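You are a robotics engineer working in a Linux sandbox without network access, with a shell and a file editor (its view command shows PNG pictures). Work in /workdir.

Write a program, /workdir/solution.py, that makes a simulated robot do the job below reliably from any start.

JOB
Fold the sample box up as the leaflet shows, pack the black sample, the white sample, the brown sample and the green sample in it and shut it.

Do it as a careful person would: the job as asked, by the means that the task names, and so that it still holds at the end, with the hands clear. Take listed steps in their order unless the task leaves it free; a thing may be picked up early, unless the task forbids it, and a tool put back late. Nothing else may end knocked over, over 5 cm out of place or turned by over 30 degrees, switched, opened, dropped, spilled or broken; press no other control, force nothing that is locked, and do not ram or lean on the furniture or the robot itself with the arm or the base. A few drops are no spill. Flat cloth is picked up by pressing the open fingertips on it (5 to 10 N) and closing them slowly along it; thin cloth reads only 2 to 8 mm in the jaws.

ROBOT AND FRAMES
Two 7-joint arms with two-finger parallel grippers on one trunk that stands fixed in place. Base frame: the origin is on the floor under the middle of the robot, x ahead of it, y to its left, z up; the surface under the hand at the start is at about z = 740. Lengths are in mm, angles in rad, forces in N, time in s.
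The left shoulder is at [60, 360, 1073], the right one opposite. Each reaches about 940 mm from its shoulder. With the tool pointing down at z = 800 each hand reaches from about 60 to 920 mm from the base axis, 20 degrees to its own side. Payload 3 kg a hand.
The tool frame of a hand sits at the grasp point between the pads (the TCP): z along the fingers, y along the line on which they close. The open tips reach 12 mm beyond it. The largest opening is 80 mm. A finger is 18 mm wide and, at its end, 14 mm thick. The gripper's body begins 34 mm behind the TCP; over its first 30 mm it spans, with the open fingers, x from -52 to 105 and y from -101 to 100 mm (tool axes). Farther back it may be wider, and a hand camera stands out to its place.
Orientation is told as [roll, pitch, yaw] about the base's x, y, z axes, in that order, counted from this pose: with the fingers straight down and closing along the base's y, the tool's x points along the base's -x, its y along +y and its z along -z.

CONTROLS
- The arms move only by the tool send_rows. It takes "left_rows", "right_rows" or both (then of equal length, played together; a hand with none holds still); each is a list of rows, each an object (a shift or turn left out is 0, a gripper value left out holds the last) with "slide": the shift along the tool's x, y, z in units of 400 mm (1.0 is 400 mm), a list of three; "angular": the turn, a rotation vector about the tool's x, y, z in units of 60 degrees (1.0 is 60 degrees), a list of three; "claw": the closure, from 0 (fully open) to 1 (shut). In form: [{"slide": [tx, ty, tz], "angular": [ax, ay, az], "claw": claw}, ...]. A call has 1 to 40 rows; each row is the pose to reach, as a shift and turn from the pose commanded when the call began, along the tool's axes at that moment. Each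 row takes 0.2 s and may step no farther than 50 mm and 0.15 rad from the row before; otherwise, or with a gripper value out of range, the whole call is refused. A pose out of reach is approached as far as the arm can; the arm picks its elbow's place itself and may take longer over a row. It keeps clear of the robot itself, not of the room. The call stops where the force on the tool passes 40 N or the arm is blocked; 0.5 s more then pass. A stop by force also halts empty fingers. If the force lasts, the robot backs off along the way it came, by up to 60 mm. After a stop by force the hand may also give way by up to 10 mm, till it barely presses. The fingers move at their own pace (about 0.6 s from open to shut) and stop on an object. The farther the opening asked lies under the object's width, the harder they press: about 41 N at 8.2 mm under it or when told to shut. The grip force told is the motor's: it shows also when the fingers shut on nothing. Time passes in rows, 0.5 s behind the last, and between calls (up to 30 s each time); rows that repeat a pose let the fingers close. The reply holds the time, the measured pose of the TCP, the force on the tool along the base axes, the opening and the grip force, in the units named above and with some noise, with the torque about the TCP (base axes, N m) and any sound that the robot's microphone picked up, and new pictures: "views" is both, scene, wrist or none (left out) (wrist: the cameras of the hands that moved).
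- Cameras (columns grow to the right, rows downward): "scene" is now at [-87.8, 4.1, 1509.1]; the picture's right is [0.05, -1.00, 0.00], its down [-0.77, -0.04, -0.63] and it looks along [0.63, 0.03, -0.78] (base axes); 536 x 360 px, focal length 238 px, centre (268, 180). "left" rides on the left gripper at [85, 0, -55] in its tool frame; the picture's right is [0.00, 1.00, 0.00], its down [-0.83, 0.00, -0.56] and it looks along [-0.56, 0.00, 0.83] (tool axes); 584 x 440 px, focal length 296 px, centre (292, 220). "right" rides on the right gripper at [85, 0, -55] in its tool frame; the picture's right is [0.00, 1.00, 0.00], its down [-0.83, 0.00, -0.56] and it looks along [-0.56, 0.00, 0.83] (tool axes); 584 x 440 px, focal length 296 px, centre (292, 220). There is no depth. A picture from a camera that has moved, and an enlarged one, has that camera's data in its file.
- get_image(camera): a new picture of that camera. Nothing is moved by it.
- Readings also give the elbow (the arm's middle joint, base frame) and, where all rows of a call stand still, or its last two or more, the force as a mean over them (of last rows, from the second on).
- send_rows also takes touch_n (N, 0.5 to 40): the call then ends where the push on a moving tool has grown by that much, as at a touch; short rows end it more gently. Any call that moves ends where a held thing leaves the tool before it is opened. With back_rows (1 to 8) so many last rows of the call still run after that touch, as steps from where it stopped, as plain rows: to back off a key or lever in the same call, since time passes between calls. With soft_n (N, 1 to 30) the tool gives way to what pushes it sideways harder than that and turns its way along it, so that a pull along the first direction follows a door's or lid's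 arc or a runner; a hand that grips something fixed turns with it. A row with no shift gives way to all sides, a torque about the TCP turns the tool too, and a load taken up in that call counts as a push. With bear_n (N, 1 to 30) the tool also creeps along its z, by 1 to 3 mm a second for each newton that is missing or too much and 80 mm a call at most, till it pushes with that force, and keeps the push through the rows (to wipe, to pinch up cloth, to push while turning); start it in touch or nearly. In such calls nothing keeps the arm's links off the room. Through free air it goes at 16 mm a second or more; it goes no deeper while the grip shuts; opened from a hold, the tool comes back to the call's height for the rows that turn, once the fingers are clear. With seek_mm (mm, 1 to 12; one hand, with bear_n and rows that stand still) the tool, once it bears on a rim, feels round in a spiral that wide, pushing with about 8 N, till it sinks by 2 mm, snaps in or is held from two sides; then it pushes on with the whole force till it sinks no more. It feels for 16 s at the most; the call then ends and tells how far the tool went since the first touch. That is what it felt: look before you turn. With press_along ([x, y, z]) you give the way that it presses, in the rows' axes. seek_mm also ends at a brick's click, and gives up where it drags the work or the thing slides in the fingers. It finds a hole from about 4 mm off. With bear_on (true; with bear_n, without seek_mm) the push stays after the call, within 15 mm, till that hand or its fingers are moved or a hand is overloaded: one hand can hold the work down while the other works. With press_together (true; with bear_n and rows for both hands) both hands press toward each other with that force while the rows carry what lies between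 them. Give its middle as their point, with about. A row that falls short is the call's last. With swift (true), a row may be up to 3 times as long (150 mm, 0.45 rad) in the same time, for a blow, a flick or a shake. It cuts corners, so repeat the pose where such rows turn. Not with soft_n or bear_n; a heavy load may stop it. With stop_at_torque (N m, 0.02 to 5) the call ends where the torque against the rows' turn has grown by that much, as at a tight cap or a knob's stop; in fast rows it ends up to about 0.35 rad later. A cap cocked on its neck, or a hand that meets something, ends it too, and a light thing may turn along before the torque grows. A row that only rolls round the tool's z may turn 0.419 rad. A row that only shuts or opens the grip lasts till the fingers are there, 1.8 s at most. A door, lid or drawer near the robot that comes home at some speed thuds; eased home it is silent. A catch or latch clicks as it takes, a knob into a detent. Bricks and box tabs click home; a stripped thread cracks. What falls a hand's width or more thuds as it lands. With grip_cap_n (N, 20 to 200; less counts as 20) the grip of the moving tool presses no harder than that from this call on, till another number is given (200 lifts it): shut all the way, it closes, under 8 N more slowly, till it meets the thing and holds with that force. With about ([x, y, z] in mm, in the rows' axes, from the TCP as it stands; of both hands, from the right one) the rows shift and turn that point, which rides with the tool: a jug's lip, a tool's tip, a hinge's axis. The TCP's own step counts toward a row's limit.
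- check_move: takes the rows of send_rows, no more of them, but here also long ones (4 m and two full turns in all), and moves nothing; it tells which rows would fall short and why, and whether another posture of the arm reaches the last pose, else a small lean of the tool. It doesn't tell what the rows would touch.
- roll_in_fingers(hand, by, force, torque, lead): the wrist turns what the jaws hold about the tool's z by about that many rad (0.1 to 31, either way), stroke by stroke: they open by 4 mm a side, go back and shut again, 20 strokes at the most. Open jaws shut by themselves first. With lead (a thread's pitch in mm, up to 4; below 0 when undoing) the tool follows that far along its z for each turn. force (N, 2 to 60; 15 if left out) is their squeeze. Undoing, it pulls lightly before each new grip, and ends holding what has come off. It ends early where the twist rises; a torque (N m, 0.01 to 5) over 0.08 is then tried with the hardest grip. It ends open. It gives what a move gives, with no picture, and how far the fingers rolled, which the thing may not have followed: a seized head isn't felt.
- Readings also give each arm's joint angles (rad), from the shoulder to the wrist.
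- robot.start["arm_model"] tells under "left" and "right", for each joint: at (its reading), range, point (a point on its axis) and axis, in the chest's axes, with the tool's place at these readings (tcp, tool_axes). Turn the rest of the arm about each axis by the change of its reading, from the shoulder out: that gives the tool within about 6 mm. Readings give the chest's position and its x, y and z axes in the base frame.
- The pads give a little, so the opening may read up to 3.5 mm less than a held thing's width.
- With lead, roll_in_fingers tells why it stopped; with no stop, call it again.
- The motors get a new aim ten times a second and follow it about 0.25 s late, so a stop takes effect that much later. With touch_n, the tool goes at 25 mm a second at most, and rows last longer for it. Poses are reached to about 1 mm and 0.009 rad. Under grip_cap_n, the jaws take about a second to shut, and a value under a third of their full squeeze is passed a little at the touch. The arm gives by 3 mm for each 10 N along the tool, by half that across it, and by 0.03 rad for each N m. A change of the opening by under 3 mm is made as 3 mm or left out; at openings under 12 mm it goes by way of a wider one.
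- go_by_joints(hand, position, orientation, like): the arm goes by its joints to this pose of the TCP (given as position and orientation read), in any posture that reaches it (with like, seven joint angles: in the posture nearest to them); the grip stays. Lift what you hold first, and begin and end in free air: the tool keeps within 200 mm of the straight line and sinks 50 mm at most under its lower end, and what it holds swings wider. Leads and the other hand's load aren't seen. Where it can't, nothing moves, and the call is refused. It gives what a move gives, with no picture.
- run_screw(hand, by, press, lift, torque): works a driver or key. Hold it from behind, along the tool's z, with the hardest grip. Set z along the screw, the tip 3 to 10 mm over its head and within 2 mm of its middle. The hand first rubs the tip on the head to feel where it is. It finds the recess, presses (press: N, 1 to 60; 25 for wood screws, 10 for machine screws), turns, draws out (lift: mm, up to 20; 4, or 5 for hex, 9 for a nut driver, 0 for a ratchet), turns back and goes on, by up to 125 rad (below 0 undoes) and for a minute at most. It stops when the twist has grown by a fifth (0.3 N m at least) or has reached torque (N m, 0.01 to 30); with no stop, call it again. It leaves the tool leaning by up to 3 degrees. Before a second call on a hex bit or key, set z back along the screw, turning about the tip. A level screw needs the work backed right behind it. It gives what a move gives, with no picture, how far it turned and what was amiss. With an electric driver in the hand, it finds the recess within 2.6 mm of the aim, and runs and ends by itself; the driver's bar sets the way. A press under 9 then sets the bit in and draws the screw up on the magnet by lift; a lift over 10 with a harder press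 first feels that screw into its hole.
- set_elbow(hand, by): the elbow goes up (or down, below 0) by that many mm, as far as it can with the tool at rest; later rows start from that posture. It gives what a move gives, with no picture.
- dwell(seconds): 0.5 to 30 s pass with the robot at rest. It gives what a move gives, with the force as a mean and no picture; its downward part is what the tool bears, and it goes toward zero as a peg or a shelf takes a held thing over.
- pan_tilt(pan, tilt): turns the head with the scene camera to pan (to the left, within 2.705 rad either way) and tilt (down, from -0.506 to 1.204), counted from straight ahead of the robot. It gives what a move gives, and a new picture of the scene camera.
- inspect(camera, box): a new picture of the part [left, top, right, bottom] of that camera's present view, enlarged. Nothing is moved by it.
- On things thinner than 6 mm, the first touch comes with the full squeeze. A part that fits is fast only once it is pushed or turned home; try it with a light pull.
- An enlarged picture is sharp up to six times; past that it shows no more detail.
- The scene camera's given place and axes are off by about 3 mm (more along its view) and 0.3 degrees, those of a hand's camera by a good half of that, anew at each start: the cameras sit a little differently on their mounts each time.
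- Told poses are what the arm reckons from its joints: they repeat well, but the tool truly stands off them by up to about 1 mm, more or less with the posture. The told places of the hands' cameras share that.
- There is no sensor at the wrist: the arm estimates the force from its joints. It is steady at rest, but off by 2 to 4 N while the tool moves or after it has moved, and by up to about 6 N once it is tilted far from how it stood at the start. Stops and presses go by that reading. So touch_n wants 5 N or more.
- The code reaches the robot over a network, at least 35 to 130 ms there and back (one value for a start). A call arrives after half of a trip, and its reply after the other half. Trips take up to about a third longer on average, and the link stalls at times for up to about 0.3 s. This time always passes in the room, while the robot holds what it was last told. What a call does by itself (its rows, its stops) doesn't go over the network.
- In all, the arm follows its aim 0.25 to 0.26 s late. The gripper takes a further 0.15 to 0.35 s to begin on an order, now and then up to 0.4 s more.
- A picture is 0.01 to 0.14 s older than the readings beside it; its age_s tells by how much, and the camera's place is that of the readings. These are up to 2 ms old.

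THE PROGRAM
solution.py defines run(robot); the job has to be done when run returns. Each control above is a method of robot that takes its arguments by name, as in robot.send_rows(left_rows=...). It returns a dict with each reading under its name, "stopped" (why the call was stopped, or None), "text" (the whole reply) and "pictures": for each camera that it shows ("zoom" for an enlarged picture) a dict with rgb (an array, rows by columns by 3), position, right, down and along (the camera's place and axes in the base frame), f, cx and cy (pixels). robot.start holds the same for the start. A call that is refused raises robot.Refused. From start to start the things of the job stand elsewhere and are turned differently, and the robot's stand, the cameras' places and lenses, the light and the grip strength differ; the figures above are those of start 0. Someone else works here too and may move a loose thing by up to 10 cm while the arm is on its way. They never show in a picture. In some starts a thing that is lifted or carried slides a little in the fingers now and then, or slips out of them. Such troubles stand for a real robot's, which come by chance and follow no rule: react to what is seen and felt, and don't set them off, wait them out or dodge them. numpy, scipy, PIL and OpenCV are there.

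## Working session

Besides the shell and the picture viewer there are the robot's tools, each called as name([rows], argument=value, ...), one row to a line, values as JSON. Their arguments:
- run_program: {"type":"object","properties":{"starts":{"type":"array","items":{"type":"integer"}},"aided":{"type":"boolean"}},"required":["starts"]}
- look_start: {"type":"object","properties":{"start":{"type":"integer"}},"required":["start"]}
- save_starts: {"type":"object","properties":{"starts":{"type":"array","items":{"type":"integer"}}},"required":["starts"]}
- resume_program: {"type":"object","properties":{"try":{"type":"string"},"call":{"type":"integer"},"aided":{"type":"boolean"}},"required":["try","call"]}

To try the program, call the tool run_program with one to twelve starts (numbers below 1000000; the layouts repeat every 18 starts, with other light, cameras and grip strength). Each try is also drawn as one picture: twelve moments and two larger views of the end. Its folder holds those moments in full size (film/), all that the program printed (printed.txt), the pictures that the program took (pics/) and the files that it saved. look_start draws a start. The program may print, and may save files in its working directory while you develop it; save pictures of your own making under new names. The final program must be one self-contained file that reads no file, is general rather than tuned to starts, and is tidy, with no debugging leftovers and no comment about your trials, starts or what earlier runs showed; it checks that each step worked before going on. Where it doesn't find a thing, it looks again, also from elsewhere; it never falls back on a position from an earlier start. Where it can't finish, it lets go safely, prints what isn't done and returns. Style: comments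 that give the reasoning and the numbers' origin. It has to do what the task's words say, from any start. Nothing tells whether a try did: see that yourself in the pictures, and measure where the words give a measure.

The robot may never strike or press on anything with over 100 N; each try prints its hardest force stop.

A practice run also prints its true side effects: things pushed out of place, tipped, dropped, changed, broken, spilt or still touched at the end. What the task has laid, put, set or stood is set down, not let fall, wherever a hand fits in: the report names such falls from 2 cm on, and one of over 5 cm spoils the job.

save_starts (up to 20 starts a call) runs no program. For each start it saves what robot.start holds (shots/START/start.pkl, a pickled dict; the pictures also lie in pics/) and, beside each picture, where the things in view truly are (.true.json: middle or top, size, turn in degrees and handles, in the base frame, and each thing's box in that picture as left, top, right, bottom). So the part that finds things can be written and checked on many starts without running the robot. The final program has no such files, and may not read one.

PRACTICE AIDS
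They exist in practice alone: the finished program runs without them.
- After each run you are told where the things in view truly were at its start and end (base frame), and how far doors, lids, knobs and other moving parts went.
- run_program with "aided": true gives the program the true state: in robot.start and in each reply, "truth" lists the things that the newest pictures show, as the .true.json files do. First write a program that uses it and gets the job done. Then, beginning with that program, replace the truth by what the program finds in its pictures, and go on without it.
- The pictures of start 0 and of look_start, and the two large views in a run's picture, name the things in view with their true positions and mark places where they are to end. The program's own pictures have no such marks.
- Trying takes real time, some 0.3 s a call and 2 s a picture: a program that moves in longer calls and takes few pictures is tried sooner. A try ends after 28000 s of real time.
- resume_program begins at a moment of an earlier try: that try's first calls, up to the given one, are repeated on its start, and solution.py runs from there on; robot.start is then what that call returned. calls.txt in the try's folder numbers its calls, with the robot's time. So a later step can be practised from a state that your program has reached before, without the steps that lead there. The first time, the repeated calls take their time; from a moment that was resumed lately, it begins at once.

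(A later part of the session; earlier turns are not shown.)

```bash
cd /workdir/fin; cat f3_vision.py
```

```text
# --------------------------------------------------------------------------- seeing

class View:
    """A picture and its camera.  `error` is how the camera truly sits on its mount (a shift and
    a rotation vector in its own axes); what the spheres in `limbs` may hide is left out."""

    def __init__(self, picture, camera, error, limbs):
        self.camera, self.error = camera, error
        self.position = vec(*picture["position"])
        self.axes = np.column_stack([picture[key] for key in ("right", "down", "along")])
        self.focal, self.centre = picture["f"], vec(picture["cx"], picture["cy"])
        smooth = cv2.GaussianBlur(np.asarray(picture["rgb"], np.float32), (0, 0), 0.7)
        self.size = vec(smooth.shape[1], smooth.shape[0])
        self.blue = np.ascontiguousarray(smooth[..., 2])
        self.logs = np.log(smooth + 6)
        self.logs[self.hidden(limbs)] = np.nan
        # White card is far bluer than wood, in sun and in shade alike.
        self.paleness = self.logs[..., 2] - self.logs[..., 0]

    def hidden(self, limbs):
        width, height = self.size.astype(int)
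        pixels = grid(np.arange(2, height, 4), np.arange(2, width, 4))[:, ::-1]
        sight = np.column_stack([(pixels - self.centre) / self.focal, np.ones(len(pixels))])
        sight /= np.linalg.norm(sight, axis=1, keepdims=True)
        centres = (limbs[:, :3] - self.position) @ self.axes
        tangents = (centres ** 2).sum(1) - limbs[:, 3] ** 2
        apart = tangents > 25 ** 2          # not the spheres about the camera itself
        hit = (sight @ centres[apart].T > np.sqrt(tangents[apart])).any(1)
        hit = hit.reshape(-1, len(range(2, width, 4))).astype(np.uint8)
        mask = cv2.resize(hit, (width, height), interpolation=cv2.INTER_NEAREST) > 0
        mask[:3] = mask[-3:] = mask[:, :3] = mask[:, -3:] = True
        return mask

    def eye(self):
        return self.position + self.axes @ self.error[:3]

    def project(self, points):
        axes = self.axes @ Rotation.from_rotvec(self.error[3:], degrees=True).as_matrix()
        own = (points - self.eye().astype(points.dtype)) @ axes.astype(points.dtype)
        return self.centre + self.focal * own[..., :2] / np.maximum(own[..., 2:], 1)

    def pixel_size(self, points):
        return np.maximum((points - self.position) @ self.axes[:, 2], 1) / self.focal

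    def read(self, image, points):
        """An image's values at these points of the room; NaN where they are not in sight."""
        column, row = np.moveaxis(np.clip(self.project(points), 0, self.size - 1), -1, 0).astype(int)
        return image[row, column]

    def shows(self, points):
        return np.isfinite(self.read(self.paleness, points))


def best_place(score, places):
    scores = in_parts(score, places)
    return places[np.argmax(scores)], float(scores.max())


def places_around(place, reach, step, swing, turn):
    return place + grid(span(reach, step), span(reach, step), span(swing, turn))


def outline_score(view, image, points, outward, width):
    """Scores places from 0 to 1 by how much higher the image is inside an outline than outside.
    The pairs of points lie at mixed distances up to `width`, which gives the score a peak."""
    apart = outward * width * np.resize((1, 0.4, 0.7, 0.2), len(points))[:, None]

    def score(places):
        inside, outside = (view.read(image, placed(points + s * apart, places)) for s in (-1, 1))
        return np.nan_to_num(np.clip(inside - outside, -0.3, 0.3)).mean(1) / 0.3
    return score


def find_outline(view, points, outward, places):
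    """The best of the coarse places for a white outline, sharpened on finer grids."""
    few = slice(None, None, max(1, len(points) // 60))
    place, _ = best_place(outline_score(view, view.paleness, points[few], outward[few], 24), places)
    for width, reach, step, swing, turn in ((14, 30, 6, 8, 2), (8, 8, 2, 2, 0.5)):
        place, score = best_place(outline_score(view, view.paleness, points, outward, width),
                                  places_around(place, reach, step, swing, turn))
    return Frame(*place), score


def draw_box(view, box, angles):
    """Where the view should show white card (1), as against table or the brown cut edges (0),
    at twice the picture's size."""
    canvas = np.zeros(2 * view.size[::-1].astype(int), np.uint8)
    motions, eye, layers = hinge_motions(angles), box.to_own(view.eye()), []
    for name, panel in PANELS.items():
        axes, shift = motions[name]
        own_eye = (eye - shift) @ axes
        shapes = [([(*a, 0), (*b, 0), (*b, CARD), (*a, CARD)], not cut)
                  for owner, a, b, out, cut in BORDERS
                  if owner == name and (own_eye[:2] - a) @ out > 0]
        if not 0 < own_eye[2] < CARD:
            shapes.append(([(*corner, CARD * (own_eye[2] > 0)) for corner in panel.outline], True))
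        middle = axes @ vec(*np.mean(panel.outline, 0), CARD / 2) + shift
        # Lying panels first, then standing ones from far to near, then those that lie on top.
        order = (int(middle[2] > 5) + int(middle[2] > 38), -np.linalg.norm(middle - eye))
        layers.append((order, [(np.array(shape) @ axes.T + shift, white) for shape, white in shapes]))
    for _, shapes in sorted(layers, key=lambda layer: layer[0]):
        for corners, white in shapes:
            corners = box.to_base(corners)
            if view.pixel_size(corners).min() * view.focal > 15:
                pixels = np.clip(2 * view.project(corners) - 0.5, -2e4, 2e4)
                cv2.fillPoly(canvas, [np.round(16 * pixels).astype(np.int32)], int(white), shift=4)
    return canvas


def expected_edges(view, box, angles, width=1.0):
    """The marks at which the picture should turn from white card to something darker within
    `width` pixels: their numbers, pixels, and the way in the picture that leads off the white."""
    points, ways = folded_marks(angles)
    points, ways = box.to_base(points), ways @ box.axes.T
    pixels = view.project(points)
    along = view.project(points + ways) - pixels
    length = np.linalg.norm(along, axis=1, keepdims=True)
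    normals = along[:, ::-1] * (1, -1) / np.maximum(length, 1e-6)
    canvas = draw_box(view, box, angles)

    def white(where):
        column, row = np.clip(2 * where, 0, 2 * view.size - 1).astype(int).T
        return canvas[row, column].astype(int)

    fall = white(pixels - width * normals) - white(pixels + width * normals)
    good = (fall != 0) & view.shows(points) & (length[:, 0] * view.pixel_size(points) > 0.3)
    good &= np.isin(MARK_PANELS, [name for name in PANELS if angles[name] is not None])
    return np.flatnonzero(good), pixels[good], (normals * fall[:, None])[good], points[good]


def find_edges(view, pixels, normals, reach):
    """How far along each normal (up to `reach` pixels) the blue falls steeply, and by what share.
    Wood has about half the blue of card, a cut edge less; creases and soft shadows stay under
    a tenth."""
    steps = np.arange(-math.ceil(reach.max()) - 2, math.ceil(reach.max()) + 2.1, 0.5)
    where = (pixels[:, None] + normals[:, None] * steps[:, None] - 0.5).astype(np.float32)
    blue = cv2.remap(view.blue, where[..., 0], where[..., 1], cv2.INTER_LINEAR,
                     borderMode=cv2.BORDER_REPLICATE)
    fall, steps = blue[:, :-4] - blue[:, 4:], steps[2:-2]
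    share = (fall / (blue[:, :-4] + 10))[:, 1:-1]
    before, at, after = fall[:, :-2], fall[:, 1:-1], fall[:, 2:]
    offset = steps[1:-1] + 0.25 * (after - before) / np.maximum(2 * at - before - after, 1e-3)
    peak = (at >= before) & (at > after) & (np.abs(offset) <= reach[:, None])
    share = np.where(peak, share, 0)
    best = np.argmax(np.minimum(share, 0.25) * (1 - 0.5 * np.abs(offset) / reach[:, None]), 1)
    rows = np.arange(len(best))
    return offset[rows, best], share[rows, best]


def edge_votes(views, box, angles, panels=PANELS):
    """How many expected edge marks of these panels the pictures bear out, and of how many."""
    found = expected = 0
    for view in views:
        marks, pixels, normals, points = expected_edges(view, box, angles)
        own = np.isin(MARK_PANELS[marks], list(panels))
        if own.any():
            reach = np.maximum(2 / view.pixel_size(points[own]), 1.2)
            found += (find_edges(view, pixels[own], normals[own], reach)[1] > 0.12).sum()
            expected += own.sum()
    return found, expected


def fit_box(views, box, angles, loose=(), cameras=(), reaches=(10, 6, 4, 2.5, 2.5)):
    """Pull the model's edges onto those in the pictures (Gauss-Newton).  The box's place and the
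    angles of the `loose` panels may change, and the mounting errors of `cameras` do in place.
    Returns the place, the angles, and the share of the expected edges that was found."""
    errors = [next(view.error for view in views if view.camera == name) for name in cameras]
    start = np.concatenate([box.place, [angles[name] for name in loose], *errors])
    # What may be believed beforehand: the cameras' figures are those of the robot's data sheet.
    spread = np.concatenate([[50, 50, 20], [8] * len(loose)] + [
        [3, 3, 5, 0.3, 0.3, 0.3] if name == "scene" else [2, 2, 3, 0.2, 0.2, 0.2] for name in cameras])
    belief = np.concatenate([start[:3 + len(loose)], np.zeros(6 * len(cameras))])

    def unpack(values):
        for error, part in zip(errors, values[3 + len(loose):].reshape(-1, 6)):
            error[:] = part
        return Frame(*values[:3]), {**angles, **dict(zip(loose, values[3:]))}

    def misses(values, matches):
        frame, folds = unpack(values)
        points = frame.to_base(folded_marks(folds)[0])
        return np.concatenate([((view.project(points[marks]) - goals) * normals).sum(1) * size
                               for view, marks, goals, normals, size in matches])

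    values = start.copy()
    for reach in reaches:
        matches = []
        for view in views:
            marks, pixels, normals, points = expected_edges(view, *unpack(values))
            if len(marks):
                size = view.pixel_size(points)
                offset, share = find_edges(view, pixels, normals, np.maximum(reach / size, 1.5))
                seen = share > 0.12
                matches.append((view, marks[seen], (pixels + normals * offset[:, None])[seen],
                                normals[seen], size[seen]))
        if sum(len(match[1]) for match in matches) < 20:
            break
        miss = misses(values, matches)
        slopes = np.column_stack([(misses(values + nudge, matches) - miss) / 0.01
                                  for nudge in 0.01 * np.eye(len(values))])
        change = np.zeros(len(values))
        for _ in range(4):
            # Neighbouring marks err alike, so each counts as if it were good to 2 mm only.
            weights = 1 / (1 + ((miss + slopes @ change) / (reach / 3)) ** 2) / 2 ** 2
            change = np.linalg.solve(slopes.T * weights @ slopes + np.diag(spread ** -2.0),
                                     (belief - values) / spread ** 2 - slopes.T * weights @ miss)
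        values += change
    box, angles = unpack(values)
    found, expected = edge_votes(views, box, angles)
    return box, angles, found / max(expected, 40)


def scan_angle(views, box, angles, name, panels):
    """The angle of a panel at which the edges of these panels best explain the pictures."""
    candidates = np.arange(0, 126, 3.0)
    votes = [edge_votes(views, box, {**angles, name: angle}, panels) for angle in candidates]
    scores = np.array([found - 0.5 * expected for found, expected in votes])
    return float(candidates[np.argmax(np.convolve(scores, (1, 2, 1), "same"))])


def search_box(view, guess, angles, places):
    """Search these places for the outline that the box would show against the table at `guess`."""
    marks, pixels, normals, points = expected_edges(view, guess, angles,
                                                    12 / view.pixel_size(guess.origin))
    outward = np.cross(folded_marks(angles)[1][marks] @ guess.axes.T, UP)
    outward *= np.sign(((view.project(points + outward) - pixels) * normals).sum(1))[:, None]
    keep = (np.isin(marks, expected_edges(view, guess, angles)[0])
            & (np.linalg.norm(outward, axis=1) > 0.7))
    return find_outline(view, guess.to_own(points[keep]), outward[keep] @ guess.axes, places)[0]


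def find_leaflet(view, places):
    """The leaflet by the borders of its page and the ends of its foot."""
    width, depth, height = LEAFLET
    across, front = vec(width / 2, 0, 0), vec(0, -depth / 2, 0)
    up = vec(0, sin(LEAFLET_LEAN), cos(LEAFLET_LEAN))
    page, foot = up * height / up[2], vec(0, depth, 0)
    border = [(front + t * across, -up) for t in np.linspace(-0.99, 0.99, 60)]
    border += [(front + page + t * across, up) for t in np.linspace(-0.99, 0.99, 30)]
    border += [(front + t * way + s * across, vec(s, 0, 0))
               for way in (page, foot) for s in SIDES for t in np.linspace(0.02, 0.98, 25)]
    return find_outline(view, *(np.array(column) for column in zip(*border)), places)


def find_table_edge(view, inside):
    """The table's front edge as a frame whose x leads inward.  Coming from `inside`, it is the
    first line at which the brightness falls by a fifth: the top's front face is in shade."""
    depths, along = np.arange(inside, 100, -4.0), span(350, 10)
    falls = {}
    for yaw in span(8, 1):
        light = view.read(view.logs[..., 0], Frame(0, 100, yaw).to_base(grid(depths, along, [0])))
        light = light.reshape(len(depths), -1)
        falls[yaw] = np.median(np.nan_to_num(light[:-3] - light[3:]), 1)
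    edges = [(fall[i:i + 3].max(), depths[i + 3], yaw) for yaw, fall in falls.items()
             for i in np.flatnonzero(fall > 0.22)[:1]]
    if not edges:
        raise Trouble("the table's edge is not to be seen")
    _, depth, yaw = max(edge for edge in edges if edge[1] > max(other[1] for other in edges) - 20)
    return Frame(*Frame(0, 100, yaw).to_base((depth, 0, 0))[:2], yaw)


def colour_maps(view, wood):
    """How much each pixel looks like each sample, from 0 to 1.  Colours count relative to the
    table's wood, which takes out the light's and the camera's cast; each ramp lies between the
    sample's own value and that of the board, the wood or the card."""
    red, green, blue = np.moveaxis(view.logs - wood, -1, 0)

    def ramp(value, none, full):
        return np.clip((value - none) / (full - none), 0, 1)

    greenish = ramp(green - red, 0.2, 0.36)
    neutral = ramp(blue - green, 0.08, 0.2) * (1 - greenish)
    return {"black": neutral * ramp(green, -0.15, -0.55), "white": neutral * ramp(green, -0.7, -0.3),
            "brown": ramp(red - blue, 0.06, 0.22) * ramp(green, 0, -0.3), "green": greenish}


def top_points(height):
    return grid(span(27, 13.5), span(14, 14), [height + SAMPLE[2]])


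def find_board(view, maps, colours, places):
    """The board by the row of samples that lies on it."""
    slots = {colour: top_points(BOARD[2])[::2] + (0, (COLOURS.index(colour) - 1.5) * SAMPLE_PITCH, 0)
             for colour in colours}

    def score(candidates):
        return sum(np.nan_to_num(view.read(maps[colour], placed(points, candidates))).mean(1)
                   for colour, points in slots.items()) / len(slots)

    place, _ = best_place(score, places)
    place, best = best_place(score, places_around(place, 16, 4, 8, 2))
    return Frame(*place), best


def find_sample(view, likeness, height, places):
    """A sample that lies flat at this height: first as a patch of its colour, then by its outline.
    Returns its frame and a score from 0 to 1."""
    around = grid(span(56, 14), span(44, 22), [height + SAMPLE[2] / 2])
    around = around[(np.abs(around[:, :2]) > SAMPLE[:2] / 2 + 18).any(1)]

    def patch(candidates):
        inside, outside = (np.nan_to_num(view.read(likeness, placed(points, candidates))).mean(1)
                           for points in (top_points(height), around))
        return inside - outside

    def outline(place, with_faces):
        for width, reach, step, swing, turn in ((14, 20, 4, 45, 9), (8, 6, 2, 8, 2), (4, 2, 0.5, 3, 1)):
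            eye, border = Frame(*place).to_own(view.eye()), []
            for out in (vec(1, 0, 0), vec(-1, 0, 0), vec(0, 1, 0), vec(0, -1, 0)):
                z = height + SAMPLE[2] * (not with_faces or eye @ out < 30)
                border += [((out / 2 + t * np.cross(UP, out)) * SAMPLE + z * UP, out)
                           for t in np.linspace(-0.45, 0.45, 24)]
            points, outward = (np.array(column) for column in zip(*border))
            place, score = best_place(outline_score(view, 0.3 * likeness, points, outward, width),
                                      places_around(place, reach, step, swing, turn))
        return Frame(*place, height), score

    # The shaded faces toward the camera may or may not pass for the colour, and the patch alone
    # does not tell length from width.
    place, _ = best_place(patch, places)
    return max((outline(place + (0, 0, turn), with_faces)
                for turn in (0, 90) for with_faces in (False, True)), key=lambda found: found[1])
```

```bash
cd /workdir/fin; cat f4_plan.py f5_poses.py
```

```text
# --------------------------------------------------------------------------- room to work

# One way to do a step of the job.  `hands` holds the poses that each hand passes, in the box's
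# frame; `rests` are points that need the table under them; `bends` are the panels that it moves;
# `yaws` are the turns of the box (at -90 its lid points away from the robot) between which the
# arms keep out of each other's way; `then` is a later step that must have room at the same place.
Step = namedtuple("Step", "name work hands rests bends yaws then",
                  defaults=((), (), (-120, -60), None))
ANY_YAW = (-400, 400)
FLOOR_CORNERS = [(u, v, 0) for u, v in PANELS["floor"].outline]
# With its lid lying open, the empty box balances about 50 behind the middle of its floor.
FOOTING = [(u, v, 0) for u in (-70, 70) for v in (-25, 110)]
ENOUGH, AMPLE = 10.0, 25.0      # room that covers the errors of sight; room beyond which none cares
SLIP = 5.0                      # how far the box creeps while a crease is bent


def outside_by(over):
    """Distance from a body, given how far points lie outside each of its three pairs of faces."""
    return np.linalg.norm(np.maximum(over, 0), axis=-1) + np.minimum(over.max(-1), 0)


class Surroundings:
    """What stands about the box, and how much room that leaves at other places of the box.
    All methods take an array of places (x, y, yaw) and give the least margin, in mm, of each."""

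    def __init__(self):
        self.edge = self.leaflet = self.board = None
        self.samples = {}
        self.awkward = []

    def strike_off(self, step, box):
        """The arms cannot do this step with the box there, so only if nothing else is left."""
        self.awkward.append((step.name, list(step.hands), box.place))

    def gap(self, spheres, places, bare_board=False):
        centres = placed(spheres, places)
        u, v, z = np.moveaxis(self.leaflet.to_own(centres), -1, 0)
        before_page = (-LEAFLET[1] / 2 - v) * cos(LEAFLET_LEAN) + z * sin(LEAFLET_LEAN)
        gaps = outside_by(np.stack([np.abs(u) - LEAFLET[0] / 2, z - LEAFLET[2],
                                    np.maximum(before_page, v - LEAFLET[1] / 2)], -1))
        least = (gaps - spheres[:, 3]).min(1)
        low = spheres[:, 2] - spheres[:, 3] < BOARD[2] + SAMPLE[2] + AMPLE
        samples = [] if bare_board else [(one, SAMPLE) for one in self.samples.values()]
        for frame, size in [(self.board, BOARD)] + samples:
            if low.any():
                own = frame.to_own(centres[:, low])
                own[..., :2] = np.abs(own[..., :2])
                over = own - size * (0.5, 0.5, 1)
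                over[..., 2] *= np.where(over[..., 2] > 0, 2, 1)    # heights are known better
                least = np.minimum(least, (outside_by(over) - spheres[low, 3]).min(1))
        return least

    def on_table(self, points, places):
        return self.edge.to_own(placed(points, places))[..., 0].min(1)

    def room_for_blank(self, angles, places):
        marks = folded_marks(angles)[0][MARKS[:, 2] > 0][::4]
        gap = self.gap(np.column_stack([marks, np.zeros(len(marks))]), places)
        # Panels may hang over the table's edge, but not as far as the robot's stand.
        return np.min([gap, self.on_table(FOOTING, places),
                       placed(marks, places)[..., 0].min(1) - 170], 0)

    def room_for(self, step, places):
        turn = wrap(places[:, 2], -90)
        least = 2 * np.minimum(turn - step.yaws[0], step.yaws[1] - turn) + ENOUGH
        for name, hands, place in self.awkward:
            if (name, hands) == (step.name, list(step.hands)):
                apart = np.hypot(np.hypot(*(places - place).T[:2]), 3 * wrap(turn - place[2]))
                least = np.minimum(least, apart / 2 - SLIP)
        if step.rests:
            least = np.minimum(least, self.on_table(step.rests, places))
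        for side, poses in step.hands.items():
            # By the arm's model the wrist, 210 behind the TCP, stays 280 to 795 from the shoulder;
            # it also keeps ahead of the trunk, and turns 160 either way from its middle.
            wrists = placed([pose.point - 210 * pose.axes[:, 2] for pose in poses], places)
            reach = np.linalg.norm(wrists - shoulder(side), axis=-1)
            yaw = wrap(hand_yaw(side, poses[0].axes) + places[:, 2], 70 * side)
            spheres = np.vstack([hand_spheres(pose) for pose in poses])
            least = np.min([least, 780 - reach.max(1), reach.min(1) - 295, wrists[..., 0].min(1) - 185,
                            160 - np.abs(yaw - 70 * side),
                            self.gap(spheres, places, bare_board=step.name == "lid")], 0)
        return np.minimum(least, self.room_for(step.then, places)) if step.then else least

    def room_for_any(self, choices, places):
        return np.max([self.room_for(step, places) for step in choices], 0)

    def worth(self, steps, places):
        """100 for each step in a row that has room at a place, plus the least room among them."""
        room = np.minimum(self.room_for_any(steps[0], places), AMPLE)
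        served = np.zeros(len(places))
        still = np.flatnonzero(room >= ENOUGH + SLIP)
        for choices in steps[1:]:
            if len(still):
                further = np.minimum(room[still], self.room_for_any(choices, places[still]))
                still, further = still[further >= ENOUGH + SLIP], further[further >= ENOUGH + SLIP]
                room[still] = further
                served[still] += 1
        return 100 * served + room

    def plan_slide(self, box, angles, steps, pinches):
        """The pinch, and the places through which it slides the box, that best serve the coming
        steps: Dijkstra's search on a grid of places.  None if no better place can be reached."""
        start = vec(*box.place[:2], wrap(box.yaw, -90))
        limits = ((330, 700), (-100, 400), (-126, -54))
        ranges = [here + step * np.arange(min((low - here) // step, 0), max((high - here) // step, 0) + 1)
                  for here, step, (low, high) in zip(start, (10, 10, 6), limits)]
        places = grid(*ranges)
        first = np.argmin(np.linalg.norm(places - start, axis=1))
        blank = in_parts(lambda part: self.room_for_blank(angles, part), places)
        free = np.flatnonzero(blank >= min(blank[first], SLIP))
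        places, blank, first = places[free], blank[free], np.searchsorted(free, first)
        worth = in_parts(lambda part: self.worth(steps, part), places) + np.minimum(blank - ENOUGH, 0)
        # Six degrees of turn count like 10 mm; neighbours are at most a cell's diagonal apart.
        cells = places / (10, 10, 6)
        a, b = cKDTree(cells).query_pairs(1.8, output_type="ndarray").T
        best, plan = worth[first] + 1, None
        for pinch in pinches:
            room = np.minimum(blank, in_parts(lambda part: self.room_for(pinch, part), places))
            toll = 1 + (np.maximum(AMPLE - room, 0) / 10) ** 2
            usable = np.minimum(room[a], room[b]) >= min(room[first], SLIP)
            lengths = np.linalg.norm(cells[a] - cells[b], axis=1) * (toll[a] + toll[b]) / 2
            graph = csr_matrix((lengths[usable], (a[usable], b[usable])), (len(places),) * 2)
            far, before = dijkstra(graph, directed=False, indices=first, return_predecessors=True)
            gain = worth - 0.15 * far - 2 * np.maximum(far - 60, 0)
            if gain.max() > best:
                way = [np.argmax(gain)]
                while way[-1] != first:
                    way.append(before[way[-1]])
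                way = np.pad(places[way[::-1]], ((1, 1), (0, 0)), "edge")
                best, plan = gain.max() + 5, (pinch, uniform_filter1d(way, 3, axis=0, mode="nearest"))
        return plan


# --------------------------------------------------------------------------- poses on the box

# A fingertip is 14 thick and 18 wide and ends 12 beyond the TCP.
TIP, FINGER, HALF_WIDTH = 12.0, 14.0, 9.0
HOVER = 90.0        # a TCP at this height passes well over the walls (44) and the samples (32)


def raised(pose, height=HOVER):
    return pose._replace(point=vec(*pose.point[:2], max(pose.point[2], height)))


def pin_pose(u, v, camera_side):
    """Shut fingertips just above the card, to hold it down with their flat ends."""
    return Pose(vec(u, v, TIP + 8), tool_axes(camera_side), 0)


class Rim:
    """Poses of a hand that works at the free edge of a panel of this length.  They are given by
    the fingertip's lower corner on the hinge's side: how far out from the hinge, and how high."""

    def __init__(self, hinge, out, length, camera_side, gap=0):
        self.hinge, self.out, self.length = vec(*hinge, 0), vec(*out, 0), length
        self.axes, self.gap = tool_axes(camera_side), gap

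    def at(self, reach, height):
        return Pose(self.hinge + self.out * (reach + FINGER + self.gap / 2) + UP * (height + TIP),
                    self.axes, self.gap)

    def of(self, point):
        offset = point - self.hinge
        return offset @ self.out - FINGER - self.gap / 2, offset[2] - TIP

    def on_back(self, angle):
        """The corner on the panel's outer face, 9 from its edge, with the panel at this angle."""
        return self.at(*((self.length - 9) * ray(angle) + CARD / 2 * (ray(angle - 90) + (0, 1))))

    def extremes(self):
        return [self.at(self.length + 9, 1), self.at(self.length - 20, 1), self.on_back(150)]


def ear_pose(side, end, angle):
    """The finger behind an ear of a standing side (end 1: at the back), bent to this angle.  Past
    a quarter turn the finger's other corner takes over, nearer the hinge."""
    radius, corner = np.interp(angle, (70, 110), (42, 28)), np.interp(angle, (70, 110), (1, -1))
    u, v = vec(102.5, 78) + radius * ray(angle + 90) + CARD / 2 * ray(angle) + (HALF_WIDTH * corner, FINGER)
    return Pose(vec(side * u, end * v, 38), tool_axes((side, 0, 0)), 0)


def wall_pose(rim, where, lean, offset, gap):
    """The open hand at the front wall, leaning toward the robot.  The point of the fingertips'
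    plane that lies `offset` behind their middle is at `where` (out from the hinge, up)."""
    fingers, outward = -ray(90 - lean), ray(-lean)
    reach, height = vec(*where) - TIP * fingers + offset * outward
    return Pose(rim.hinge + reach * rim.out + height * UP,
                tool_axes(rim.axes[:, 0], fingers[0] * rim.out + fingers[1] * UP), gap)


def wall_end(wall, rest, along):
    """A point on the inner wall's outer face, with the front wall at the angle `wall` and the two
    creases of the wall's top bent by `rest` together; the first of them takes 5/6 of that."""
    return (vec(0, CARD / 2) + 43 * ray(wall) + 7 * ray(wall + rest * 5 / 6)
            + along * ray(wall + rest) + CARD / 2 * ray(wall + rest - 90))


def lid_point(wall, lid, along, inward):
    """(v, z) of a point of the lid, with the back wall and the lid at these angles."""
    return (vec(81.5, CARD / 2) + 42.5 * ray(wall)
            + along * ray(wall + lid) + inward * ray(wall + lid + 90))


def wing_pose(side, wall, lid, u):
    """One corner of a fingertip on a wing, half way up it.  The hand leans outward more and more,
    so that at the end it keeps off the side wall's edge."""
    lean = np.interp(wall + lid, (0, 90), (8, 25))
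    axes = turned(UP, 12 * side) @ tool_axes((side, 0, 0), (-side * sin(lean), 0, -cos(lean)))
    corner = vec(-HALF_WIDTH, -side * FINGER, TIP)
    return Pose(vec(side * u, *lid_point(wall, lid, 118, 19)) - axes @ corner, axes, 0)


def aside_pose(side):
    """Clear of the half shut lid; the right hand also makes room for the left."""
    return wing_pose(side, 87, 60, 125)._replace(point=vec(side * 180 + 40, 0, 170))


def lid_top_pose(lid):
    """The left fingertip on the nearly shut lid, close to the flap."""
    v, z = lid_point(90, lid, 135, -CARD / 2)
    return Pose(vec(-55, v + FINGER, z + TIP), tool_axes((-1, 0, 0)), 0)


def flap_push_pose(v, z):
    """The right fingertip in front of the flap, leaning back to keep the hand off the lid."""
    axes = tool_axes((1, 0, 0), (0, sin(25), -cos(25)))
    return Pose(vec(65, v, z) - TIP * axes[:, 2] - FINGER * vec(0, cos(25), sin(25)), axes, 0)


# Two rows of two, with room for a finger before the front row and between the rows.  Each sample
# is held a little off its middle, so that in the back row the far finger passes between the ears.
SLOTS = dict(zip(COLOURS, ((-41, -20), (41, -20), (-41, 48), (41, 48))))
OFF_MIDDLE = 5.0
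GRIP_HEIGHT = 14.5      # of the TCP over a sample's foot: the tips stay 2.5 above what it lies on
CARRY = 44 + 12 + GRIP_HEIGHT       # a sample travels low, 12 over the walls


def grip_pose(colour, sample, gap):
    """The hand across a sample, in the base frame."""
    axes = pointing_down(wrap(sample.yaw, 90, 180))
    aside = OFF_MIDDLE * np.sign(SLOTS[colour][0]) * axes[:, 0]
    return Pose(sample.origin + GRIP_HEIGHT * UP - aside, axes, gap)


def slot_pose(colour, height):
    u, v = SLOTS[colour]
    return Pose(vec(u - OFF_MIDDLE * np.sign(u), v, height), tool_axes((1, 0, 0)))
```

```bash
cd /workdir/fin; sed -n 1,450p f6_job.py
```

```text
# --------------------------------------------------------------------------- the job

ALL_STEPS = ("left side", "right side", "right ears", "left ears", "front wall", "flap",
             "right wing", "left wing", *(f"{colour} sample" for colour in COLOURS), "lid")


class Eyes:
    """Takes the pictures and keeps track of the box and of what stands about it."""

    def __init__(self, robot, arms):
        self.robot, self.arms = robot, arms
        self.errors = {camera: np.zeros(6) for camera in ("scene", "left", "right")}
        self.head = self.wood = self.box = None
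        self.angles = dict.fromkeys(PANELS, 0.0)
        self.around = Surroundings()

    def as_view(self, reply, key, camera):
        return View(reply["pictures"][key], camera, self.errors[camera], limb_spheres(self.arms))

    def turn_head(self, pan, tilt):
        self.head = self.as_view(self.robot.pan_tilt(pan=pan, tilt=tilt), "scene", "scene")

    def from_hand(self, side):
        return self.as_view(self.robot.get_image(camera=NAME[side]), NAME[side], NAME[side])

    def zoom(self, points):
        pixels = np.clip(self.head.project(np.asarray(points, float)), 0, self.head.size)
        part = [*pixels.min(0).tolist(), *pixels.max(0).tolist()]
        if min(part[2] - part[0], part[3] - part[1]) < 10:
            raise Trouble("what is looked for lies outside the head camera's view")
        return self.as_view(self.robot.inspect(camera="scene", box=part), "zoom", "scene")

    def overview(self):
        corners = grid((190, 1000), (-450, 750), [TABLE])
        return self.zoom(np.vstack([corners, (900, 300, TABLE + LEAFLET[2])]))

    def box_views(self, box, hands=()):
        marks = folded_marks(self.angles)[0][::10]
        near = marks[:, None] + grid((-30, 30), (-30, 30), (0, 30))
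        return [self.zoom(box.to_base(near.reshape(-1, 3)))] + [self.from_hand(s) for s in hands]

    def look(self, hands=(), scan=(), loose=(), within=(0, 140, 400)):
        """Find the box near its last place, else farther about.  The panels in `scan` are sought
        at every angle, those in `loose` near their last."""
        for reach in within:
            box, angles = self.box, dict(self.angles)
            if reach:
                box = search_box(self.overview(), box, angles,
                                 places_around(box.place, reach, 14, reach / 3, 6))
            views = self.box_views(box, hands)
            box = fit_box(views, box, angles, reaches=(10, 6, 4))[0]
            for name in scan:
                family = [name, *(child for child in children(name) if child not in scan)]
                angles[name] = scan_angle(views, box, angles, name, family)
            box, angles, share = fit_box(views, box, angles, [*scan, *loose], reaches=(5, 3, 2.5, 2.5))
            if share > 0.62:
                self.box, self.angles = box, angles
                return views
        raise Trouble("the box is not to be seen in the shape that it should have")

    def lid_print(self, view, lid):
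        """The fine pattern of the print on the lid's front half, were the lid at this angle."""
        points = [(u, *lid_point(90, lid, along, -CARD / 2))
                  for along in range(70, 150) for u in span(90, 2)]
        light = view.read(view.logs[..., 1], self.box.to_base(points)).reshape(80, -1)
        return np.nan_to_num(light[2:] - light[:-2])

    def find_blank(self):
        view = self.overview()
        anywhere = grid(np.arange(260, 860, 16), np.arange(-400, 600, 16), np.arange(-180, 180, 6))
        self.box = search_box(view, Frame(520, 100, -90), self.angles, anywhere)
        self.look()
        self.around.edge = find_table_edge(view, self.box.origin[0] - 60)
        table = self.around.edge.to_base(grid(np.arange(30, 550, 10), span(500, 10), [0]))
        self.wood = np.nanmedian(view.read(view.logs, table), 0)

    def look_around(self, colours):
        """Find the leaflet, the board and those samples that are not yet packed."""
        view, around = self.overview(), self.around
        places = (places_around(around.leaflet.place, 130, 13, 20, 5) if around.leaflet else
                  grid(np.arange(450, 1100, 16), np.arange(-600, 900, 16), span(45, 5) - 90))
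        leaflet, score = find_leaflet(view, places)
        if score > 0.15:
            around.leaflet = leaflet
        maps = colour_maps(view, self.wood)
        if len(colours) > 2:
            places = (places_around(around.board.place, 130, 13, 32, 8) if around.board else
                      grid(np.arange(280, 920, 16), np.arange(-600, 600, 16), np.arange(-180, 180, 8)))
            board, score = find_board(view, maps, colours, places)
            if score > 0.55:
                around.board = board
        if not around.leaflet or not around.board:
            raise Trouble("the leaflet or the sample board is not to be seen")
        around.samples = {}
        close = colours and self.zoom(around.board.to_base(grid((-90, 90), (-190, 190), [20])))
        for colour in colours:
            slot = around.board.to_base((0, (COLOURS.index(colour) - 1.5) * SAMPLE_PITCH, 0))
            sample = self.sample_in(close, colour, Frame(*slot[:2], around.board.yaw), 20)
            if not sample:
                rough = self.sample_in(view, colour, Frame(600, 0, 0), 500, least=0)
                sample = rough and self.close_look_at(colour, rough)
            if sample:
                around.samples[colour] = sample

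    def ground_under(self, points):
        """The height of what a sample would lie on there: the board, the card or the table.  Its
        middle cannot be closer to the board than half its width without lying on it."""
        on_board = np.abs(self.around.board.to_own(points)[..., :2]) < BOARD[:2] / 2 + 10
        on_card = np.abs(self.box.to_own(points)[..., :2] - (0, 98)) < (100, 180)
        on_table = self.around.edge.to_own(points)[..., 0] > 10
        return np.select([on_board.all(-1), on_card.all(-1), on_table], [BOARD[2], CARD, 0], np.nan)

    def sample_in(self, view, colour, near, reach, least=0.5):
        """The sample within this reach, or None.  One picture does not tell how high it lies, so
        a find counts only if there is something of the supposed height under it."""
        likeness = colour_maps(view, self.wood)[colour]
        places = places_around(near.place, reach, 10, 60, 60)
        grounds = self.ground_under(places * (1, 1, 0) + TABLE * UP)
        found = [find_sample(view, likeness, height, places[grounds == height])
                 for height in (BOARD[2], CARD, 0) if height in grounds]
        found = [(sample, score) for sample, score in found if score > least
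                 and self.ground_under(sample.origin) == sample.origin[2] - TABLE]
        return max(found, key=lambda one: one[1])[0] if found else None

    def close_look_at(self, colour, near):
        view = self.zoom(near.to_base(grid((-110, 110), (-110, 110), [10])))
        return self.sample_in(view, colour, near, 30)


class Job:
    # Parked hands leave the table in view of the head, and the elbows stand out so that the
    # wrists can pass each other.  The posture is the same for both (mirrored) arms.
    PARK = {side: Pose(vec(400, -560 * side, TABLE + 190), pointing_down(60 * side), 0)
            for side in SIDES}
    POSTURE = (-2.46, 0.63, 1.85, 2.67, -0.83, 0.87, -0.98)

    def __init__(self, robot):
        self.robot, self.arms = robot, Arms(robot)
        self.eyes = Eyes(robot, self.arms)
        self.finished = set()
        self.elbows = {}
        self.busy_with = None

    # ----------------------------------------------------------------- moving about the box

    def go(self, side, poses, **options):
        return self.go_both({side: poses}, **options)

    def go_both(self, ways, **options):
        return self.arms.move({side: [self.eyes.box.pose(pose) for pose in way]
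                               for side, way in ways.items()}, **options)

    def go_freely(self, side, poses, step=5, newtons=12, **options):
        if self.go(side, poses, step=step, touch_n=newtons, **options):
            raise Trouble(f"the {NAME[side]} hand met something on its way")

    def where(self, side):
        return self.eyes.box.to_own(self.arms.pose(side).point)

    def lag(self, side):
        return self.arms.lag(side) @ self.eyes.box.axes

    def way_out(self, side, pose):
        """From the parking place to a pose.  The hand swings round its arm's base, which keeps it
        off the robot's body, and then goes outward; it swings farther first if that takes it past
        the leaflet with more room."""
        base, park = shoulder(side), self.PARK[side]
        radius, start = polar(park.point - base)
        yaws = hand_yaw(side, park.axes), hand_yaw(side, pose.axes)
        ways = []
        for extra in (0, 8, 16, 24):
            end = polar(pose.point - base)[1] + side * extra
            way = [Pose(vec(*base[:2] + radius * ray(start + share * (end - start)),
                            park.point[2] + share / 2 * (pose.point[2] - park.point[2])),
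                        pointing_down(np.interp(share, (0, 1), yaws)), pose.gap)
                   for share in (1 / 3, 2 / 3, 1)]
            leg = [hand_spheres(pose._replace(point=point - TABLE * UP))
                   for point in np.linspace(way[-1].point, pose.point, 12)]
            room = self.eyes.around.gap(np.vstack(leg), np.zeros((1, 3)))[0]
            ways.append((min(room, AMPLE) - extra / 8, way + [pose]))
        return max(ways, key=lambda one: one[0])[1]

    def ways_out(self, poses):
        """The ways of one hand or both.  The one that has to reach farther goes ahead, unless the
        hands then come closer on the way than they are at its end."""
        ways = {side: self.way_out(side, pose) for side, pose in poses.items()}
        if len(ways) == 1:
            return ways
        enough = min(hands_apart(*poses.values()) - 2, AMPLE)

        def room(plan):
            rows = cut_up(self.PARK, plan, 30, 0.2)
            return min(enough, *map(hands_apart, rows[LEFT], rows[RIGHT]))

        order = sorted(ways, key=lambda side: polar(poses[side].point - shoulder(side))[0])
        return max((in_step({**ways, late: [self.PARK[late]] * wait + ways[late]})
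                    for wait in (1, 2, 4) for late in order), key=room)

    def lift(self, side, height=HOVER):
        point, axes, _ = self.arms.aim[side]
        if point[2] < TABLE + height - 5:
            self.arms.move({side: [Pose(vec(*point[:2], TABLE + height), axes)]}, step=20)

    def park(self):
        self.arms.ease_off()
        try:
            self.withdraw(SIDES)
        except Trouble:
            # One arm may be in the other's way: whichever can leave goes first.
            for side in SIDES:
                with contextlib.suppress(Trouble):
                    self.withdraw([side])
            self.withdraw(SIDES)

    def withdraw(self, sides):
        out = [side for side in sides
               if np.linalg.norm(self.arms.aim[side].point - self.PARK[side].point) > 20]
        for side in out:
            self.lift(side)
        if out:
            ways = self.ways_out({side: self.arms.aim[side] for side in out})
            self.arms.move({side: way[-2::-1] + [self.PARK[side]] for side, way in ways.items()})
        # The elbows wander with every round trip.
        for side in out:
            if np.linalg.norm(self.arms.reading(side, "elbow") - self.elbows[side]) > 35:
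                self.take_posture(side)

    def take_posture(self, side):
        """The robot finds no way to this posture from some poses, so others are tried too."""
        for x, y, z, yaw in ((400, 560, 190, 60), (450, 480, 300, 30), (380, 420, 330, 80), (0,) * 4):
            try:
                self.arms.by_joints(side, self.PARK[side].point, 60 * side, self.POSTURE)
                break
            except self.robot.Refused:
                if not x:
                    raise
                self.arms.move({side: [Pose(vec(x, -side * y, TABLE + z), pointing_down(side * yaw))]})
        self.elbows[side] = self.arms.reading(side, "elbow")

    def come(self, poses):
        """Bring the hands from parking to above these poses, and see that the box is still there."""
        box = self.eyes.box
        self.arms.move(self.ways_out({side: box.pose(raised(pose)) for side, pose in poses.items()}))
        self.eyes.look(hands=poses)
        if self.eyes.box.distance(box) > 10:
            raise Trouble("the box has been moved")

    def lower(self, side, pose):
        """Go over a pose and down to it, feeling the way from the walls' height on."""
        self.lift(side, 70)
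        self.go(side, [raised(pose, 70), raised(pose, 62)], step=30)
        self.go_freely(side, [pose])

    def pin(self, side, pose):
        """Hold the card down, hard enough that it does not slide while a crease is bent."""
        self.lower(side, pose)
        # The arm may stand 3 mm off what it was told, and pressing has to begin in touch.
        idle, depth = self.arms.force(side)[2], self.where(side)[2] - (TIP + CARD - 2)
        for _ in range(4):
            self.go(side, [pose._replace(point=pose.point - depth * UP)], step=1.2)
            if self.arms.force(side)[2] - idle > 4:
                return self.arms.bear(side, 28)
            depth += 1.5
        raise Trouble("the card was not felt under the fingers")

    # ----------------------------------------------------------------- getting ready

    def get_ready(self):
        self.arms.move({side: [Pose(vec(440, -340 * side, TABLE + 280), pointing_down(60 * side), 0)]
                        for side in SIDES})
        for side in SIDES:
            self.take_posture(side)
        for pan, tilt in ((0.15, 0.87), (0.3, 0.8), (-0.1, 0.95)):
            self.eyes.turn_head(pan, tilt)
            try:
                self.eyes.find_blank()
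                self.eyes.look_around(COLOURS)
                break
            except Trouble as trouble:
                print("Looking again:", trouble)
        else:
            raise Trouble("the things of the job were not found")
        for _ in range(3):
            if self.calibrate():
                return
        raise Trouble("the cameras do not agree on where the box is")

    def calibrate(self):
        """Each hand looks at the flat blank twice, turned far in between.  The error of its
        camera's mount turns along while the blank does not, which tells the two apart; the head
        camera is then matched to the blank."""
        eyes = self.eyes
        box, views = eyes.box, []
        for side in SIDES:
            for yaw in (-10 * side, 130 * side):
                pose = self.viewpoint(side, yaw)
                self.arms.move({side: self.way_out(side, pose) if yaw * side < 0 else [pose]}, hold=2)
                views.append(eyes.from_hand(side))
            self.park()
        views += eyes.look()
        if eyes.box.distance(box) > 3:
            eyes.look_around(COLOURS)
            return False
        eyes.box, _, share = fit_box(views, eyes.box, eyes.angles, cameras=list(eyes.errors),
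                                     reaches=(12, 8, 5, 3, 2.5, 2.5))
        return share > 0.7

    def viewpoint(self, side, yaw):
        """Over the floor, as low as the leaflet lets the hand turn there."""
        middle = self.eyes.box.origin
        turning = grid(middle[:1], middle[1:2], np.arange(0, 360, 20))
        for height in (140, 200, 260, 310):
            spheres = hand_spheres(Pose(height * UP, FINGERS_DOWN))
            if self.eyes.around.gap(spheres, turning).min() > 2 * AMPLE:
                break
        return Pose(middle + height * UP, pointing_down(yaw), 0)

    # ----------------------------------------------------------------- the order of work

    def steps_left(self):
        """For each step that is still to do, the ways to do it, the preferred one first."""
        flat = [side for side in SIDES if f"{NAME[side]} side" not in self.finished]
        sides = [self.side_step(side, side, v) for v in (-15, -45, 20) for side in flat]
        if len(flat) == 2:
            # The flat blank offers no hold, so one side must go up however the blank is turned,
            # by the hand that is nearer to it.
            nearer = -1 if sin(self.eyes.box.yaw) > 0 else 1
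            sides = [self.side_step(side, nearer * side, v)._replace(yaws=ANY_YAW)
                     for v in (-15, -45, 20) for side in flat]
        steps = [sides, [self.ears_step(RIGHT)], [self.ears_step(LEFT)],
                 [self.front_step(RIGHT), self.front_step(LEFT)],
                 [self.flap_step(RIGHT), self.flap_step(LEFT)],
                 [self.wing_step(RIGHT)], [self.wing_step(LEFT)],
                 [self.pack_step(colour) for colour in self.unpacked()[:1]], [self.shut_step()]]
        return [choices for choices in steps if choices and choices[0].name not in self.finished]

    def unpacked(self):
        return [colour for colour in COLOURS if f"{colour} sample" not in self.finished]

    def do(self):
        failures = Counter()
        while self.steps_left():
            name = self.steps_left()[0][0].name
            try:
                self.park()
                # A step that broke off has left its panels at some angle.
                self.eyes.look(scan=self.busy_with.bends if self.busy_with else ())
                self.eyes.look_around(self.unpacked())
                self.busy_with = self.make_room()
                self.busy_with.work()
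                self.finished.add(self.busy_with.name)
                self.busy_with = None
            except (Trouble, self.robot.Refused) as trouble:
                failures[name] += 1
                print(f"Trouble with the {name}: {trouble}")
                if failures[name] > 4:
                    raise Trouble(f"the {name} failed five times") from trouble
                if isinstance(trouble, OutOfReach) and self.busy_with:
                    self.eyes.around.strike_off(self.busy_with, self.eyes.box)
                self.let_go()
        self.park()

    def let_go(self):
        """Free the hands after a step that broke off."""
        with contextlib.suppress(Trouble):
            self.arms.ease_off()
        for side in SIDES:
            with contextlib.suppress(Trouble):
                if self.holds_sample(side):
                    self.set_down(side, self.arms.aim[side], TABLE + GRIP_HEIGHT - 3, 62)
                elif 1 < self.arms.opening(side) < 25:
                    self.arms.move({side: [self.arms.aim[side]._replace(gap=30)]}, hold=2)

    # ----------------------------------------------------------------- sliding the box

    def make_room(self):
        """Slide the box until the next step has room, and return that step."""
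        eyes = self.eyes
        for wanted in (ENOUGH, ENOUGH, ENOUGH - SLIP, 0, -np.inf):
            steps = self.steps_left()
            if len(self.unpacked()) < len(COLOURS):
                wanted = min(wanted, -SLIP)
            step = self.vet(steps[0], eyes.box)
            if self.room_at(step, eyes.box) >= wanted or not self.slide(steps):
                break
            self.park()
            eyes.look(loose=self.standing_sides())
        if self.room_at(step, eyes.box) < -ENOUGH:
            raise Trouble("there is no room for the hands")
        return step

    def room_at(self, step, box):
        return self.eyes.around.room_for(step, box.place[None])[0]

    def vet(self, choices, box):
        """The best way to do a step with the box there."""
        while True:
            step = max(choices, key=lambda one: min(self.room_at(one, box), AMPLE))
            if self.room_at(step, box) < 1 - SLIP or all(self.arms_manage(part, box)
                                                         for part in (step, step.then) if part):
                return step
            self.eyes.around.strike_off(step, box)

    def arms_manage(self, step, box):
        """Ask the robot if the parked arms can do a step there, even with each 5 mm closer."""
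        hands = {side: [box.pose(pose) for pose in poses] for side, poses in step.hands.items()}
        if len(hands) == 2:
            across = (hands[RIGHT][-1].point - hands[LEFT][-1].point) * (1, 1, 0)
            across *= 5 / np.linalg.norm(across)
            hands = {side: [pose._replace(point=pose.point - side * across) for pose in poses]
                     for side, poses in hands.items()}
        ways = self.ways_out({side: raised(poses[0], TABLE + HOVER) for side, poses in hands.items()})
        return self.arms.can_follow(in_step({side: ways[side] + hands[side] for side in hands}))

    def standing_sides(self):
        return [f"{NAME[side]} side" for side in SIDES if self.eyes.angles[f"{NAME[side]} side"] > 60]

    def slide(self, steps):
        """Pinch a standing side and slide the box to a better place, if there is one."""
        eyes, pinches = self.eyes, []
        for own, side, v in itertools.product((1, -1), SIDES, (10, -35)):
            wall = f"{NAME[side]} side"
            if wall in self.standing_sides():
                u = 101.3 + 30 * math.tan(math.radians(90 - eyes.angles[wall]))
                grip = Pose(vec(side * u, v, 32), tool_axes((0, -1, 0)), 30)
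                pinches.append(Step(wall, None, {own * side: [grip]}, yaws=ANY_YAW))
        pinches = [pinch for pinch in pinches if self.room_at(pinch, eyes.box) > SLIP]
        for _ in range(5):
            plan = pinches and eyes.around.plan_slide(eyes.box, eyes.angles, steps, pinches)
            if not plan:
                return False
            (pinch, way), struck = plan, len(eyes.around.awkward)
            self.vet(steps[0], Frame(*way[-1]))
            if len(eyes.around.awkward) == struck:
                break
        self.busy_with = pinch
        (hand, (grip,)), = pinch.hands.items()
        self.drag(hand, grip, way)
        return True

    def drag(self, hand, grip, way):
        self.come({hand: grip})
        self.lower(hand, grip)
        self.go(hand, [grip._replace(gap=0)], hold=2, grip_cap_n=20)
        self.arms.move({hand: [Frame(*place).pose(grip._replace(gap=None)) for place in way]},
                       step=14, turn=0.07)
        self.eyes.box = Frame(*way[-1])
        self.go(hand, [grip], hold=2, grip_cap_n=200)
```

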